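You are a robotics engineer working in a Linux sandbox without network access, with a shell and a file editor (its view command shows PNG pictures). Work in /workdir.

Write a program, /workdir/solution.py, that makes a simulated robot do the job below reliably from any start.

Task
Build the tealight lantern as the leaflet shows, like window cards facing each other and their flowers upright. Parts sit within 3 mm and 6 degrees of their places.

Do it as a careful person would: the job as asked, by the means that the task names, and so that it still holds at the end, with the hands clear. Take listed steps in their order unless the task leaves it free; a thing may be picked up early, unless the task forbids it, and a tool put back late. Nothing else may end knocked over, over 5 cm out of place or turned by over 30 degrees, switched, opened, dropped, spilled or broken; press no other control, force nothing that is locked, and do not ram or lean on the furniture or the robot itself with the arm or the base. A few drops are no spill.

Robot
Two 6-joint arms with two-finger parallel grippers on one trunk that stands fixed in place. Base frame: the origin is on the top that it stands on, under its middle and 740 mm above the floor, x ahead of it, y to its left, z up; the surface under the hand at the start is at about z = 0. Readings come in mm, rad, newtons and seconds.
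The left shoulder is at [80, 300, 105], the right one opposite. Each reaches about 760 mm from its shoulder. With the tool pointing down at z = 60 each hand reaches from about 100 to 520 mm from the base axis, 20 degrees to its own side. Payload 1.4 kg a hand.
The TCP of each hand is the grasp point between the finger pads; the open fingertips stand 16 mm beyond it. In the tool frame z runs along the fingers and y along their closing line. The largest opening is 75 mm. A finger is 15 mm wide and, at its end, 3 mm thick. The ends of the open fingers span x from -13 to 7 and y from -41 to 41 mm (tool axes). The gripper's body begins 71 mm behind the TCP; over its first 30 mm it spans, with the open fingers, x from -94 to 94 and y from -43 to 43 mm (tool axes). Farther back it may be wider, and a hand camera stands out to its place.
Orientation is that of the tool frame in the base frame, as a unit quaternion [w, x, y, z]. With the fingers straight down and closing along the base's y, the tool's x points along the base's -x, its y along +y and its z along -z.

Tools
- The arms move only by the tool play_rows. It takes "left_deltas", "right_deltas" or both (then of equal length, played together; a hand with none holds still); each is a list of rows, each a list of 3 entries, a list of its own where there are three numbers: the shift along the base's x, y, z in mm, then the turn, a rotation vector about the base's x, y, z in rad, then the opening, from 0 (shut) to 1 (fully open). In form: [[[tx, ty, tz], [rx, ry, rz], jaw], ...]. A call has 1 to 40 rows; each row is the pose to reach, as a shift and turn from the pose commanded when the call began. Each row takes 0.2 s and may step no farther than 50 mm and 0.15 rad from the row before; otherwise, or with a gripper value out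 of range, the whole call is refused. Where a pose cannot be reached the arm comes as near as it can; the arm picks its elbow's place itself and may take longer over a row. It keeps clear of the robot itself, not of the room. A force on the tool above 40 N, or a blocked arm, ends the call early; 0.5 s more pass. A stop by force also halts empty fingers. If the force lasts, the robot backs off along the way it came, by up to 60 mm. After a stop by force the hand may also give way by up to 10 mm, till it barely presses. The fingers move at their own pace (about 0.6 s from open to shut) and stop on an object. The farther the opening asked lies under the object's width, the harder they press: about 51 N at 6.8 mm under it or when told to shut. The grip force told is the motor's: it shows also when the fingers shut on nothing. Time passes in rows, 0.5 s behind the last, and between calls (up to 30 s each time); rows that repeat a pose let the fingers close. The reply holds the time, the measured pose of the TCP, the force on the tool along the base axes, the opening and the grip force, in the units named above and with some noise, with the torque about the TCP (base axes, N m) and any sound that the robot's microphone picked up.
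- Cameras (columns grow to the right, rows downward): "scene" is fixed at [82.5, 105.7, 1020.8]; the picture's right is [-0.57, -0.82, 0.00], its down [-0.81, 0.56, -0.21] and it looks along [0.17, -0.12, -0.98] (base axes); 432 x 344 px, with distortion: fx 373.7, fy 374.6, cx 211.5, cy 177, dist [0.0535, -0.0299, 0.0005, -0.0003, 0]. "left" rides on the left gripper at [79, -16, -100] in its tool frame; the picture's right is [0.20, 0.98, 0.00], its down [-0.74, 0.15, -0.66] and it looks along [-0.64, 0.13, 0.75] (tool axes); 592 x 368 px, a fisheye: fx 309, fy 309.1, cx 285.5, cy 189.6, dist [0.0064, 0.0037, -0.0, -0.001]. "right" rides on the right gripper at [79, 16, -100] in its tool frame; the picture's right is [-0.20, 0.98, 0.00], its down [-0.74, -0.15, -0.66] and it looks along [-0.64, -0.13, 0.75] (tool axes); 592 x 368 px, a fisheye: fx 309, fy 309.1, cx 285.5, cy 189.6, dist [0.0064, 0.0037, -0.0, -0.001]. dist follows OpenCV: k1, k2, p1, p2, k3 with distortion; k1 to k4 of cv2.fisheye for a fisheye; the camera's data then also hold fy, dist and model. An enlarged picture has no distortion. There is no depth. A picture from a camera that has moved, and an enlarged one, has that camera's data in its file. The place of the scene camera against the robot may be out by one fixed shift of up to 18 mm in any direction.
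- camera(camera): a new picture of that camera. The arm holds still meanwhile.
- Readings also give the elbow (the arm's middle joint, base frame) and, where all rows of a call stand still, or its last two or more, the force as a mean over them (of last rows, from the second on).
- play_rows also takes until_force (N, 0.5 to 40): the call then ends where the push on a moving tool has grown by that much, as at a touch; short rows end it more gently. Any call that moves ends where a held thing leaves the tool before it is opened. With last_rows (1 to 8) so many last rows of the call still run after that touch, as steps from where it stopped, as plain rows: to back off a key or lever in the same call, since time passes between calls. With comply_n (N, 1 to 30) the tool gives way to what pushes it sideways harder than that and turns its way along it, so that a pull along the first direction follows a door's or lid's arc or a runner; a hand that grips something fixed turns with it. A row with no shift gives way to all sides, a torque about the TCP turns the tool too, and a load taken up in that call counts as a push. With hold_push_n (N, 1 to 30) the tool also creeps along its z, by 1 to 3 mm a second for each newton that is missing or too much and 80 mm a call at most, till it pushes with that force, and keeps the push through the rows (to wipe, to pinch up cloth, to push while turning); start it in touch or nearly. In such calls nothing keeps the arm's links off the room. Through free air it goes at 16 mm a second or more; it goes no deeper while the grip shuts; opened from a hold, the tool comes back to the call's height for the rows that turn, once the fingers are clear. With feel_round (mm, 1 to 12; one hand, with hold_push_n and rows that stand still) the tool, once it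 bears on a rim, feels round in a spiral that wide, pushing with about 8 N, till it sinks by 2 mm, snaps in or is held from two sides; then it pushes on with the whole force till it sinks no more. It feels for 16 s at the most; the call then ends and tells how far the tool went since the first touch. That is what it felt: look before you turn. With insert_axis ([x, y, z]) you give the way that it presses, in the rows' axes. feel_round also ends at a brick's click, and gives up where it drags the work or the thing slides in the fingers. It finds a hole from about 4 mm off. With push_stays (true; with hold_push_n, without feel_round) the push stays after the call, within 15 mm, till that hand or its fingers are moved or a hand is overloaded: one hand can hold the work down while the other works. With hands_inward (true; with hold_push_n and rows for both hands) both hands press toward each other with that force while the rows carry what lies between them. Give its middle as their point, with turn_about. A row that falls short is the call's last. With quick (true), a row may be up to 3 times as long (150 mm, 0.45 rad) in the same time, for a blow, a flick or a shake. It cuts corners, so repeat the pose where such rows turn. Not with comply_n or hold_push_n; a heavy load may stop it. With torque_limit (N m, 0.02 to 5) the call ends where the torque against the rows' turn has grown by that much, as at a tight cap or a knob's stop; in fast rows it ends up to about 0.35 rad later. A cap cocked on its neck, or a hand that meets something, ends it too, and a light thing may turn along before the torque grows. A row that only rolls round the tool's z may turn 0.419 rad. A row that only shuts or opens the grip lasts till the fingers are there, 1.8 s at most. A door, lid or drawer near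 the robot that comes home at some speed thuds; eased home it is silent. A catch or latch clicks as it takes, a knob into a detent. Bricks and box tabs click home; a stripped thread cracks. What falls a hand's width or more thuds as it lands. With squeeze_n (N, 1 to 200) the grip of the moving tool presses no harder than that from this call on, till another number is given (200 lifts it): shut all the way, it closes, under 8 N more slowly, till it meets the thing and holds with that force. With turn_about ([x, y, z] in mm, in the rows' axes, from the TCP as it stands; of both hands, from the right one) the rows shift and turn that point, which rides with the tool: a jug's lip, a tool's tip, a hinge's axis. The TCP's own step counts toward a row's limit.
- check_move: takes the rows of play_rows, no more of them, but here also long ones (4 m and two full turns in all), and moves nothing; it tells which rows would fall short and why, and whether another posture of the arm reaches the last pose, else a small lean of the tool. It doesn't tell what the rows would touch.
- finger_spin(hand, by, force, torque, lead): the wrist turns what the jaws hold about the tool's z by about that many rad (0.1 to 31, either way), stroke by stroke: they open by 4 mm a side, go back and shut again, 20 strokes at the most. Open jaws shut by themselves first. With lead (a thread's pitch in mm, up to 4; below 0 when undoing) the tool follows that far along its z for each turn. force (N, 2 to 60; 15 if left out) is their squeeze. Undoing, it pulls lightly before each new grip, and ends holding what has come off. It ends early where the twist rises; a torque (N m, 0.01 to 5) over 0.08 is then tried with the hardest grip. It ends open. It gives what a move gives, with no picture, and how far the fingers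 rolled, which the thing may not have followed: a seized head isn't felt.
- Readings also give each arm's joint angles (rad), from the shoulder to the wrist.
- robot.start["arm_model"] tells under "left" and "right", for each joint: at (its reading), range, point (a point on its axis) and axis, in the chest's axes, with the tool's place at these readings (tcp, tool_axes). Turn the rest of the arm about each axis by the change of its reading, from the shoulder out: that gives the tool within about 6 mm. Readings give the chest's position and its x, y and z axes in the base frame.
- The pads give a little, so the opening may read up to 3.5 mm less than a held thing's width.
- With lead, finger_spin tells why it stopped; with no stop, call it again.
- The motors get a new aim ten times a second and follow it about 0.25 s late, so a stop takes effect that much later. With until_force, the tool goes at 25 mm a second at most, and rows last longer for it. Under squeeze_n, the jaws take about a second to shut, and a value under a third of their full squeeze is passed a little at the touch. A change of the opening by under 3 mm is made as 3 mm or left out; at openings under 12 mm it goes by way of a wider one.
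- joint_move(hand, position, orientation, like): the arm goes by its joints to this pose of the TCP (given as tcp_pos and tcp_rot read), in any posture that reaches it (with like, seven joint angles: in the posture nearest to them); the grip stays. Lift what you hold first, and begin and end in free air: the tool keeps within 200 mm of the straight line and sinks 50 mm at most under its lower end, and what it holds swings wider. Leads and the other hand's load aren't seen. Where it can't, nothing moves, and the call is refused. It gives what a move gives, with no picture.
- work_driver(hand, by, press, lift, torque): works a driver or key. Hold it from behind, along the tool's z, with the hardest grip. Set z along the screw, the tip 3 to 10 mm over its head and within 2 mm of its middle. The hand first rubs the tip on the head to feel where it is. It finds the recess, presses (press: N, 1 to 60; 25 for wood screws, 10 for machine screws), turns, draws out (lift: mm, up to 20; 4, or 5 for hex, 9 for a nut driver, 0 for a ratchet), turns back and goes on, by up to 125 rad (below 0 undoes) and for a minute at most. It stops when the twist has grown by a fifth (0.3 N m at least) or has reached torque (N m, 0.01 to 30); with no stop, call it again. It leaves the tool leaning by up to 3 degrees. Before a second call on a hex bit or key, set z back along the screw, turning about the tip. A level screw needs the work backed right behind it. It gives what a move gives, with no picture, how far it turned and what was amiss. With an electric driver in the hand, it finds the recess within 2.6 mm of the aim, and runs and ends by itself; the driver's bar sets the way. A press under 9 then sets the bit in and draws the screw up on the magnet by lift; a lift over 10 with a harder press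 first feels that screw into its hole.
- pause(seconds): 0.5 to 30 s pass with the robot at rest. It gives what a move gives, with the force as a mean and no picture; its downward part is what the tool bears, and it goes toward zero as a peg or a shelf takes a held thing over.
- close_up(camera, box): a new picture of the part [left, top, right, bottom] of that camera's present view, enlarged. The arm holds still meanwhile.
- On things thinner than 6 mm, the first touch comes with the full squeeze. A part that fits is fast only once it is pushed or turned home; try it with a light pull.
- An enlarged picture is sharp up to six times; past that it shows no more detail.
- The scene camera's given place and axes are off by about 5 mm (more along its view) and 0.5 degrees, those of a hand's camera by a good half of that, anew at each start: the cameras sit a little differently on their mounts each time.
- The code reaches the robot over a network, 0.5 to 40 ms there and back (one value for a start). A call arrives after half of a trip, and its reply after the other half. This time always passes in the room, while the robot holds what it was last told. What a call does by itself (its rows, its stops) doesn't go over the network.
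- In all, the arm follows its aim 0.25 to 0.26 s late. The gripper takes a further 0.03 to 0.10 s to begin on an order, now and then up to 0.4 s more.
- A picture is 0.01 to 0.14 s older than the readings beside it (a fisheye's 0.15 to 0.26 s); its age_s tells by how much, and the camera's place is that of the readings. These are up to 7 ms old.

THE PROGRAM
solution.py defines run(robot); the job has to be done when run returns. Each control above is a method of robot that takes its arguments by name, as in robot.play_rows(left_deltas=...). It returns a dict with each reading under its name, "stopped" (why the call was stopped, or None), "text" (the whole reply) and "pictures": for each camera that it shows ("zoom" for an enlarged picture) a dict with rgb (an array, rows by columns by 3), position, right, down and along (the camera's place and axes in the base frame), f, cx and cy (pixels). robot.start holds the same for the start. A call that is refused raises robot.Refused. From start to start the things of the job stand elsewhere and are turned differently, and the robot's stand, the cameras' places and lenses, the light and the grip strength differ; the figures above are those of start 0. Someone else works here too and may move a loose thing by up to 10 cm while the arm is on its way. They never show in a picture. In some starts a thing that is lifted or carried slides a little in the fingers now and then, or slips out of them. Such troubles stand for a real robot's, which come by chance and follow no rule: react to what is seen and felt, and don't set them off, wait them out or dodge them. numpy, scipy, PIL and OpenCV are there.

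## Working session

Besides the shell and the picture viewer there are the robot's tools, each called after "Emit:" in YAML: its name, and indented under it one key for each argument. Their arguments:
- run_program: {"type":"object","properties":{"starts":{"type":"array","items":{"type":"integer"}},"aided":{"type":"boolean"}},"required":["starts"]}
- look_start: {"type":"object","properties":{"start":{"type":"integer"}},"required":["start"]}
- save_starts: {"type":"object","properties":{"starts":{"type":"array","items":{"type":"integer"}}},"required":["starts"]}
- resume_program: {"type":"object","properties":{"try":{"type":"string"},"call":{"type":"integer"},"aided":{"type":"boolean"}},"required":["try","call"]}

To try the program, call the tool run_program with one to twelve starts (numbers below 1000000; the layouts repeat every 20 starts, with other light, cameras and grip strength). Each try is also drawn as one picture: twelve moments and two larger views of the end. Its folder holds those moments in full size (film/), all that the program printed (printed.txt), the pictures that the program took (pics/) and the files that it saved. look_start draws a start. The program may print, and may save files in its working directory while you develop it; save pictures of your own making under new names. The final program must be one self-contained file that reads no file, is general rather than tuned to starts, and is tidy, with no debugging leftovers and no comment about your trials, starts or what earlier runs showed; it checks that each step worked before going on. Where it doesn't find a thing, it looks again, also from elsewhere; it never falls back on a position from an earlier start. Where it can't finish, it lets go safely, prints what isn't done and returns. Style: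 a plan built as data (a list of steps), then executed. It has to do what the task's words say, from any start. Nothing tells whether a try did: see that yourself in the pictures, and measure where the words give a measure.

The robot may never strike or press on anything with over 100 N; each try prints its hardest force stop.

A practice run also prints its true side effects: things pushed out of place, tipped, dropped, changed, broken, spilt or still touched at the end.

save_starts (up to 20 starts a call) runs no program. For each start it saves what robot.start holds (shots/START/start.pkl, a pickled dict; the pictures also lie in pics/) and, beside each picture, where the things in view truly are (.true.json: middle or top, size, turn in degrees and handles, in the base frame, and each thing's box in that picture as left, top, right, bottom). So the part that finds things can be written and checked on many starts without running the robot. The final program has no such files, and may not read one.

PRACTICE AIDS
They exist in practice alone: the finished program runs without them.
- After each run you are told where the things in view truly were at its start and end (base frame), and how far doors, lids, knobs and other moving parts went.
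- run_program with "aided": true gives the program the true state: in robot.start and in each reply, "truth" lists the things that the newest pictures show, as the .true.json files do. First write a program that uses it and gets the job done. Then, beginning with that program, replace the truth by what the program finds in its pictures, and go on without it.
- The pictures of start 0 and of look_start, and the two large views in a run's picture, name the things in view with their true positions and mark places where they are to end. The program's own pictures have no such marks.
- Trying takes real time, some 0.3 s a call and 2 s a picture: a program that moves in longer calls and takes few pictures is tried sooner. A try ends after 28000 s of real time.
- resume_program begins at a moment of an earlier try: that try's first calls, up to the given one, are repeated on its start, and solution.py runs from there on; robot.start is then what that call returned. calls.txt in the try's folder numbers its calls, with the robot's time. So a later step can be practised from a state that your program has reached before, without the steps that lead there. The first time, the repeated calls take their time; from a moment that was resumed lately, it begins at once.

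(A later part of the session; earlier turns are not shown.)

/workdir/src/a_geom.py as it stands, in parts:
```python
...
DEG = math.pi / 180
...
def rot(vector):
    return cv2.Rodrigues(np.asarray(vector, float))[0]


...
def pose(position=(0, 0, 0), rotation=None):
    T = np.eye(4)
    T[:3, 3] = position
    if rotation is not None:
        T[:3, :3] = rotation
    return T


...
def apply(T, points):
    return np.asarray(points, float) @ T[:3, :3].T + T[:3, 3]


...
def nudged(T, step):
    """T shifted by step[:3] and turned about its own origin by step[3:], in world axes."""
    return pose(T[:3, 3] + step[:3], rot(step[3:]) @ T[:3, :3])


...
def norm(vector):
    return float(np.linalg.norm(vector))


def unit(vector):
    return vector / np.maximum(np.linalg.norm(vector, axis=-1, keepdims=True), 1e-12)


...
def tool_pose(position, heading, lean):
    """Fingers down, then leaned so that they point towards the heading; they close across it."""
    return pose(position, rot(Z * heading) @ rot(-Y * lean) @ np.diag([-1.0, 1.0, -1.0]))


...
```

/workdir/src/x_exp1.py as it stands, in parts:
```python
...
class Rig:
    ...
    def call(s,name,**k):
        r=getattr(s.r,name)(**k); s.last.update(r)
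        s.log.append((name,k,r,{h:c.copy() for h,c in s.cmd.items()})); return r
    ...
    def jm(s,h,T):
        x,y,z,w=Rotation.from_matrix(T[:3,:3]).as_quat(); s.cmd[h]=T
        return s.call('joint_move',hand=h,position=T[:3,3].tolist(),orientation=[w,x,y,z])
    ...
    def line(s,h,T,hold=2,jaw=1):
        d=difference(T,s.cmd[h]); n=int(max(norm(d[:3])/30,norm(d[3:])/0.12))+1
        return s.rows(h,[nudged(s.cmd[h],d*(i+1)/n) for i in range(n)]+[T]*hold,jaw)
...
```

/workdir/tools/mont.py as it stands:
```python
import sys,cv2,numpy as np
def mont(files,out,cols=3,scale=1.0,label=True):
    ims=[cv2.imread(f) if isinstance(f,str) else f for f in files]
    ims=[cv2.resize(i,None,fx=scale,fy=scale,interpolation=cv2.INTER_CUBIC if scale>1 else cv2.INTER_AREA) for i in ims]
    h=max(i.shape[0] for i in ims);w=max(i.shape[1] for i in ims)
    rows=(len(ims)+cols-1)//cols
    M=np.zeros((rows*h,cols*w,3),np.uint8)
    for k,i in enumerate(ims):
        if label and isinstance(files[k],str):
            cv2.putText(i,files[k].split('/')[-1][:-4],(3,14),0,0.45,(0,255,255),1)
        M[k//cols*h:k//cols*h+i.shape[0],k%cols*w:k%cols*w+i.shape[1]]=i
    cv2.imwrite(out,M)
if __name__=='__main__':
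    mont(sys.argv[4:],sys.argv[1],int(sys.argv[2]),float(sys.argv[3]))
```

View /workdir/pics/m.png

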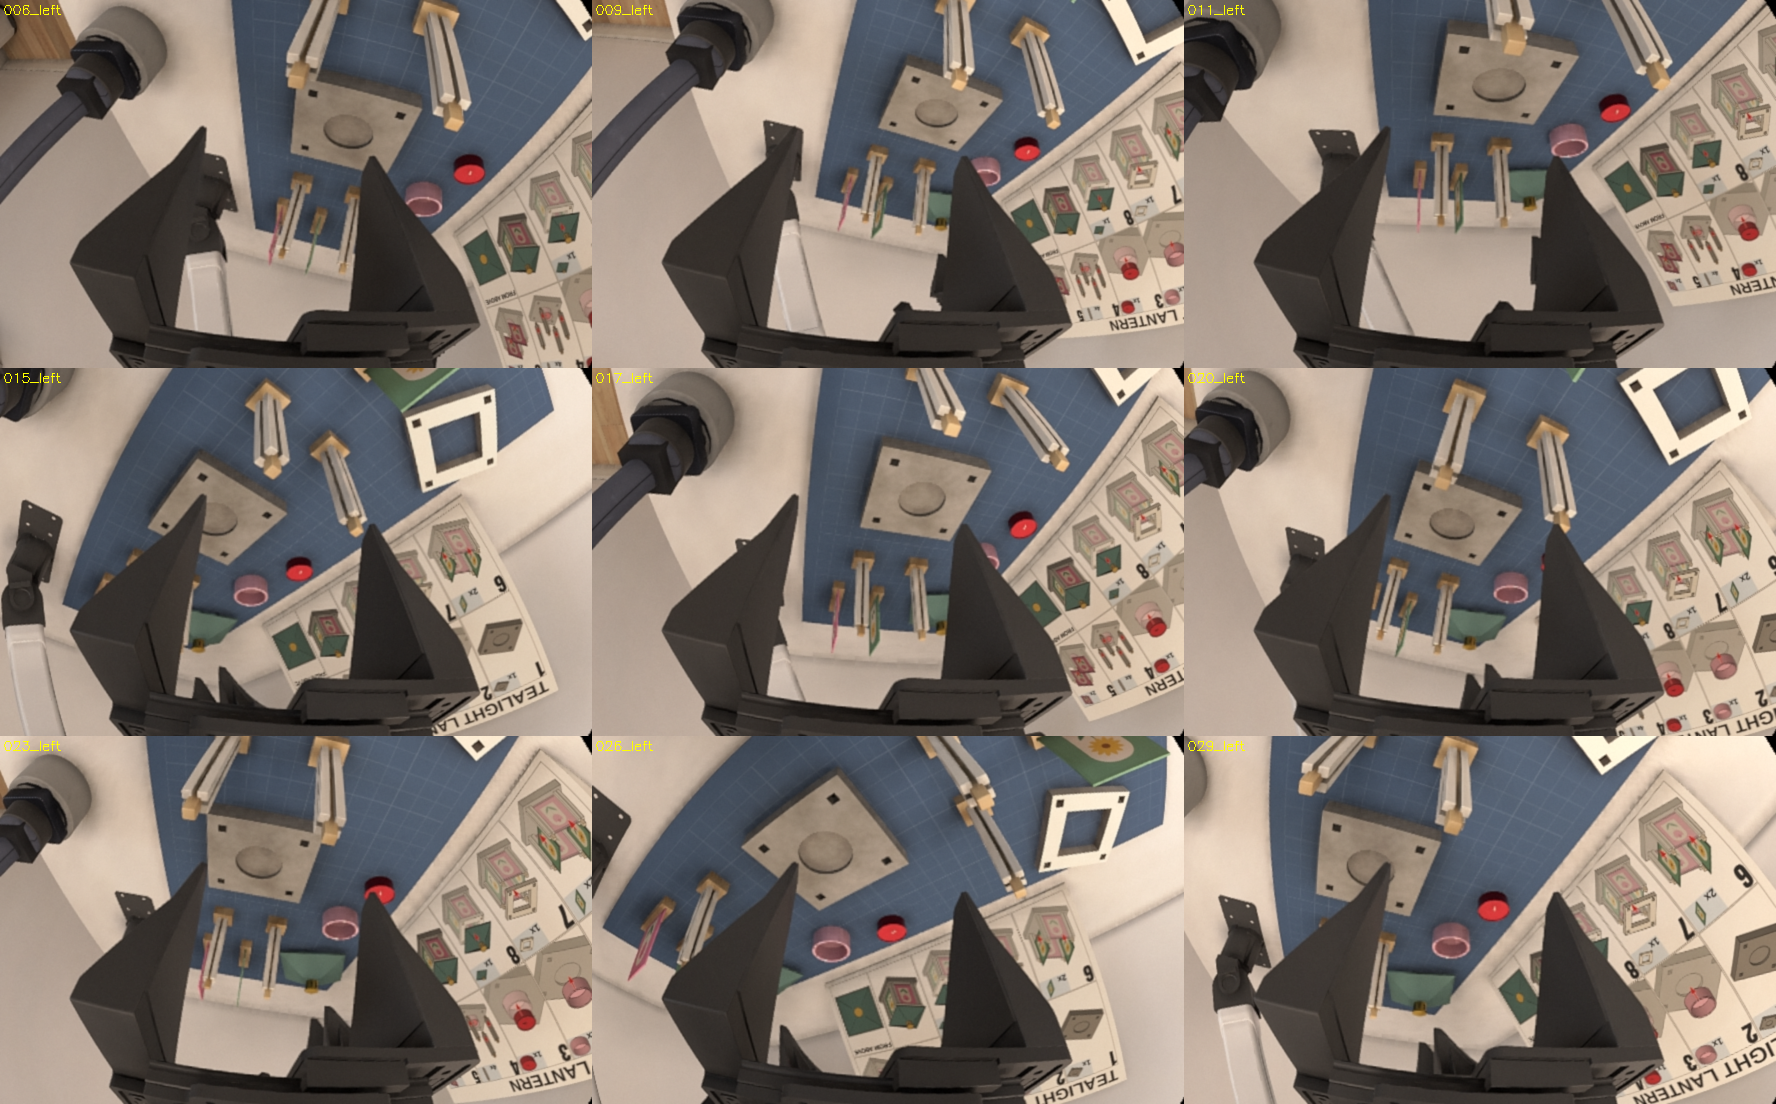

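View /workdir/pics/m2.png

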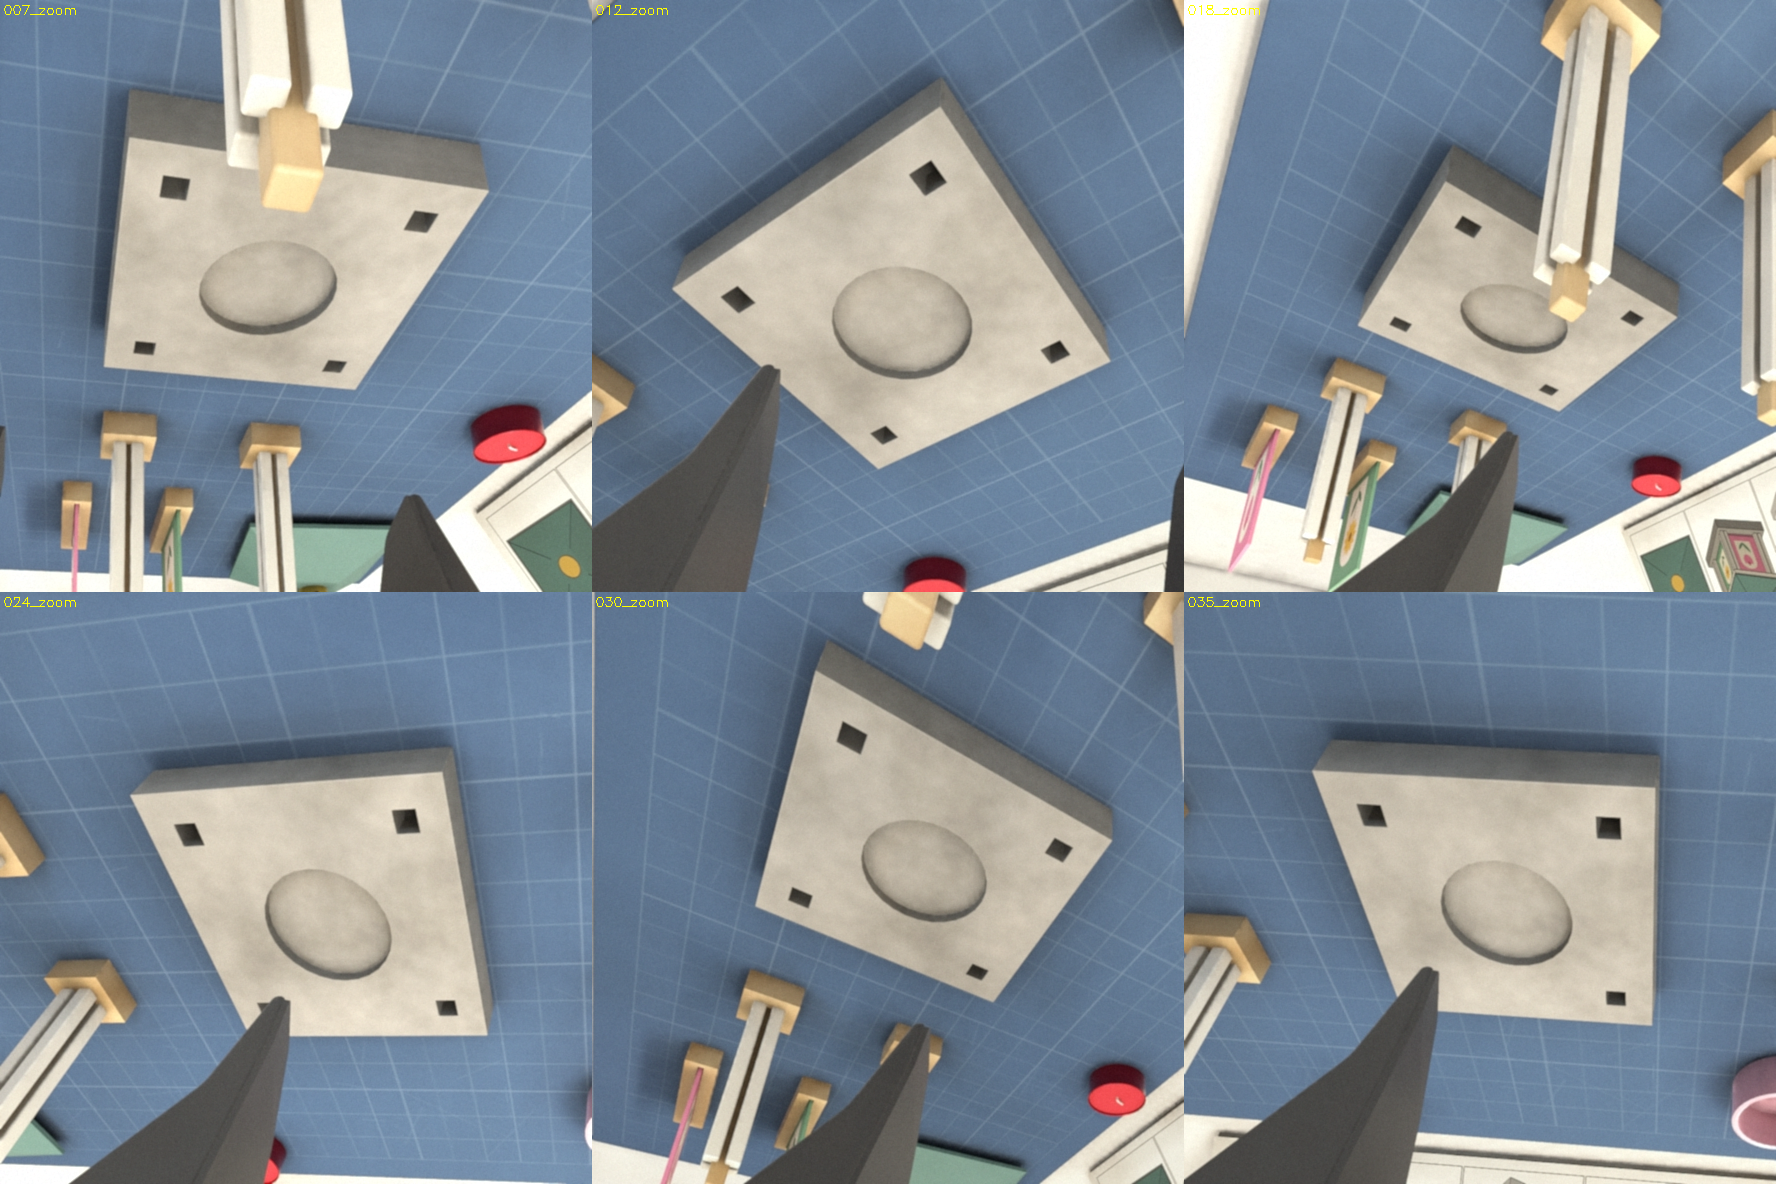

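```bash
cd /workdir
python3 - <<'EOF'
import cv2,numpy as np
def c(f,pts):
    im=cv2.imread(f)[:,:,::-1]
    for n,(x,y) in pts.items(): print(n,im[y-1:y+2,x-1:x+2].reshape(-1,3).mean(0).round(),end='; ')
    print()
c('runs/004_start1/pics/007_zoom.png',dict(board=(60,250),top=(170,250),side=(420,160),hole=(175,187),post=(262,40),ten=(285,130),tent=(285,190),st=(128,420),red=(500,450),reds=(500,415),roof=(320,550),tab=(430,520),fing=(420,560)))
c('runs/004_start0/pics/026_left.png',dict(board=(100,80),top=(200,120),hole=(240,62),frame=(460,90),table=(30,60),red=(300,198),reds=(298,185),hold=(238,195),holdin=(238,215),st=(120,146),fing=(130,250)))
c('runs/004_start0/pics/023_left.png',dict(board=(340,140),top=(240,100),side=(250,75),roof=(300,235),knob=(312,252),table=(120,60),post=(325,50)))
EOF
cat > src/x_exp2.py <<'EOF'
def zoom(g,cam,P,size,pic=None):
    p=pic or g.r.start['pictures'][cam]
    v=np.array([p['right'],p['down'],p['along']])@(np.array(P)-p['position'])
    if cam=='scene': uv=v[:2]/v[2]*p['f']+[p['cx'],p['cy']]
    else: uv=unit(v[:2])*math.atan2(norm(v[:2]),v[2])*p['f']+[p['cx'],p['cy']]
    H,W=p['rgb'].shape[:2]; h=size if cam!='scene' else int(size*H/W)
    u0=int(np.clip(uv[0]-size/2,0,W-size)); v0=int(np.clip(uv[1]-h/2,0,H-h))
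    g.call('close_up',camera=cam,box=[u0,v0,u0+size,v0+h])
def run(robot):
    np.set_printoptions(suppress=True,linewidth=200)
    g=Rig(robot)
    th={}
    for t in robot.start['truth']: th.setdefault(t['name'],[]).append(np.array(t['centre']))
    try:
        g.jm('left',tool_pose((380,300,200),0,25*DEG)); g.jm('right',tool_pose((380,-300,200),0,25*DEG))
        for n in ('lantern roof','cherry tealight','frosted holder','square frame'): zoom(g,'scene',th[n][0],75)
        b=th['lantern base'][0]
        # close views of parts by the right hand
        for P,hd,ln,back,z in [(th['lantern roof'][0],20,35,30,170),(th['lantern roof'][0],20,0,-10,110),(b+[40,-140,100],60,20,10,170),(b+[-40,-140,100],20,5,-10,160),(b+[-40,-140,100],90,30,10,165)]:
            p=P-rot(Z*hd*DEG)@X*back; p[2]=z
            g.line('right',tool_pose(p+Z*max(0,165-z),hd*DEG,max(ln,15)*DEG),0)
            g.line('right',tool_pose(p,hd*DEG,ln*DEG),3)
            pic=g.call('camera',camera='right')['pictures']['right']
            zoom(g,'right',P,220 if P[2]<60 else 110,pic)
            if P[2]>60: zoom(g,'right',P-Z*50,250,pic)
            g.line('right',tool_pose(p+Z*max(0,165-z),hd*DEG,max(ln,15)*DEG),0)
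        # low view of the roof
        P=th['lantern roof'][0]
        g.line('right',tool_pose(P+[-30,-130,130],70*DEG,35*DEG),0)
        g.line('right',tool_pose(P+[-30,-130,5],70*DEG,48*DEG),3)
        pic=g.call('camera',camera='right')['pictures']['right']; zoom(g,'right',P,220,pic)
        g.line('right',tool_pose(P+[-30,-130,130],70*DEG,35*DEG),0)
        # the right gripper from the scene camera and the left camera
        g.line('left',tool_pose((420,400,200),20*DEG,25*DEG),0)
        for hd,jaw in [(20,1),(20,0),(65,0),(110,0),(110,1),(150,1)]:
            T=tool_pose((b[0],b[1]-40,160),hd*DEG,0)
            T=nudged(T,np.r_[0,0,0,rot(Z*57*DEG)@(-Y)*20*DEG])
            g.line('right',T,4,jaw)
            g.call('camera',camera='right')
            zoom(g,'scene',apply(T,[0,0,-70]),170); zoom(g,'scene',apply(T,[-10,0,-30]),85)
    finally:
        pickle.dump(g.log,open('log.pkl','wb'))
EOF
sed '/^def run/,$d' src/x_exp1.py > src/x_rig.py; cat src/a_geom.py src/x_rig.py src/x_exp2.py > solution.py
```

```text
board [ 94. 114. 139.]; top [205. 195. 178.]; side [130. 126. 119.]; hole [74. 70. 63.]; post [254. 246. 226.]; ten [240. 207. 153.]; tent [255. 234. 176.]; st [141. 118.  88.]; red [253.  93.  99.]; reds [80. 18. 29.]; roof [151. 183. 165.]; tab [68. 66. 64.]; fing [74. 70. 66.]; 
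board [68. 79. 93.]; top [156. 138. 119.]; hole [40. 35. 30.]; frame [250. 232. 207.]; table [208. 189. 173.]; red [216.  75.  73.]; reds [44.  4.  8.]; hold [123.  88.  95.]; holdin [110.  69.  71.]; st [136. 107.  75.]; fing [52. 47. 43.]; 
board [72. 82. 95.]; top [141. 124. 106.]; side [67. 61. 55.]; roof [ 98. 115. 100.]; knob [114.  86.  34.]; table [212. 190. 169.]; post [188. 169. 151.]; 
```

Emit:
run_program:
  starts: [10]
  aided: true

```text
start 10: the program ran to its end; ended at 47 s after 64 calls; force stops 0; side effects: none; picture: runs/005_start10/film.png
truly, at the start (base frame, mm): lantern base middle [312.0, 110.0, 18.0], turned -89.0 degrees; frosted holder middle [461.0, 218.0, 21.0], turned 109.0 degrees; cherry tealight middle [478.0, 113.0, 17.0], turned 58.0 degrees; grooved post middle [270.0, 249.0, 70.0], turned -89.0 degrees; grooved post middle [350.0, 251.0, 70.0], turned -89.0 degrees; grooved post middle [274.0, -31.0, 70.0], turned -89.0 degrees; grooved post middle [354.0, -29.0, 70.0], turned -89.0 degrees; tulip window card middle [243.0, 364.0, 57.0], turned -89.0 degrees; tulip window card middle [252.0, -146.0, 57.0], turned -89.0 degrees; daisy window card middle [308.0, 365.0, 57.0], turned -89.0 degrees; daisy window card middle [317.0, -145.0, 57.0], turned -89.0 degrees; square frame middle [507.0, 403.0, 14.0], turned 9.0 degrees; lantern roof middle [436.0, -219.0, 39.0], turned 3.0 degrees; blue project board middle [347.0, 111.0, 11.0], turned -89.0 degrees; leaflet middle [633.0, 106.0, 133.0], turned -89.0 degrees
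truly, at the end (base frame, mm): lantern base middle [312.0, 110.0, 18.0], turned -89.0 degrees; frosted holder middle [461.0, 218.0, 21.0], turned 109.0 degrees; cherry tealight middle [478.0, 113.0, 17.0], turned 58.0 degrees; grooved post middle [270.0, 249.0, 70.0], turned -89.0 degrees; grooved post middle [350.0, 251.0, 70.0], turned -89.0 degrees; grooved post middle [274.0, -31.0, 70.0], turned -89.0 degrees; grooved post middle [354.0, -29.0, 70.0], turned -89.0 degrees; tulip window card middle [245.0, 364.0, 57.0], turned -89.0 degrees; tulip window card middle [253.0, -146.0, 57.0], turned -89.0 degrees; daisy window card middle [310.0, 365.0, 57.0], turned -89.0 degrees; daisy window card middle [318.0, -145.0, 57.0], turned -89.0 degrees; square frame middle [507.0, 403.0, 14.0], turned 9.0 degrees; lantern roof middle [447.0, -128.0, 39.0], turned 3.0 degrees; blue project board middle [347.0, 111.0, 11.0], turned -89.0 degrees; leaflet middle [633.0, 106.0, 133.0], turned -89.0 degrees
```

```bash
cd /workdir; python3 tools/mont.py pics/m.png 4 0.8 $(ls runs/005_start10/pics/*_zoom.png | sed -n 2,13p);  python3 tools/mont.py pics/m2.png 4 1.1 $(ls runs/005_start10/pics/*_zoom.png | sed -n 14,30p)
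```

```text
(no output)
```

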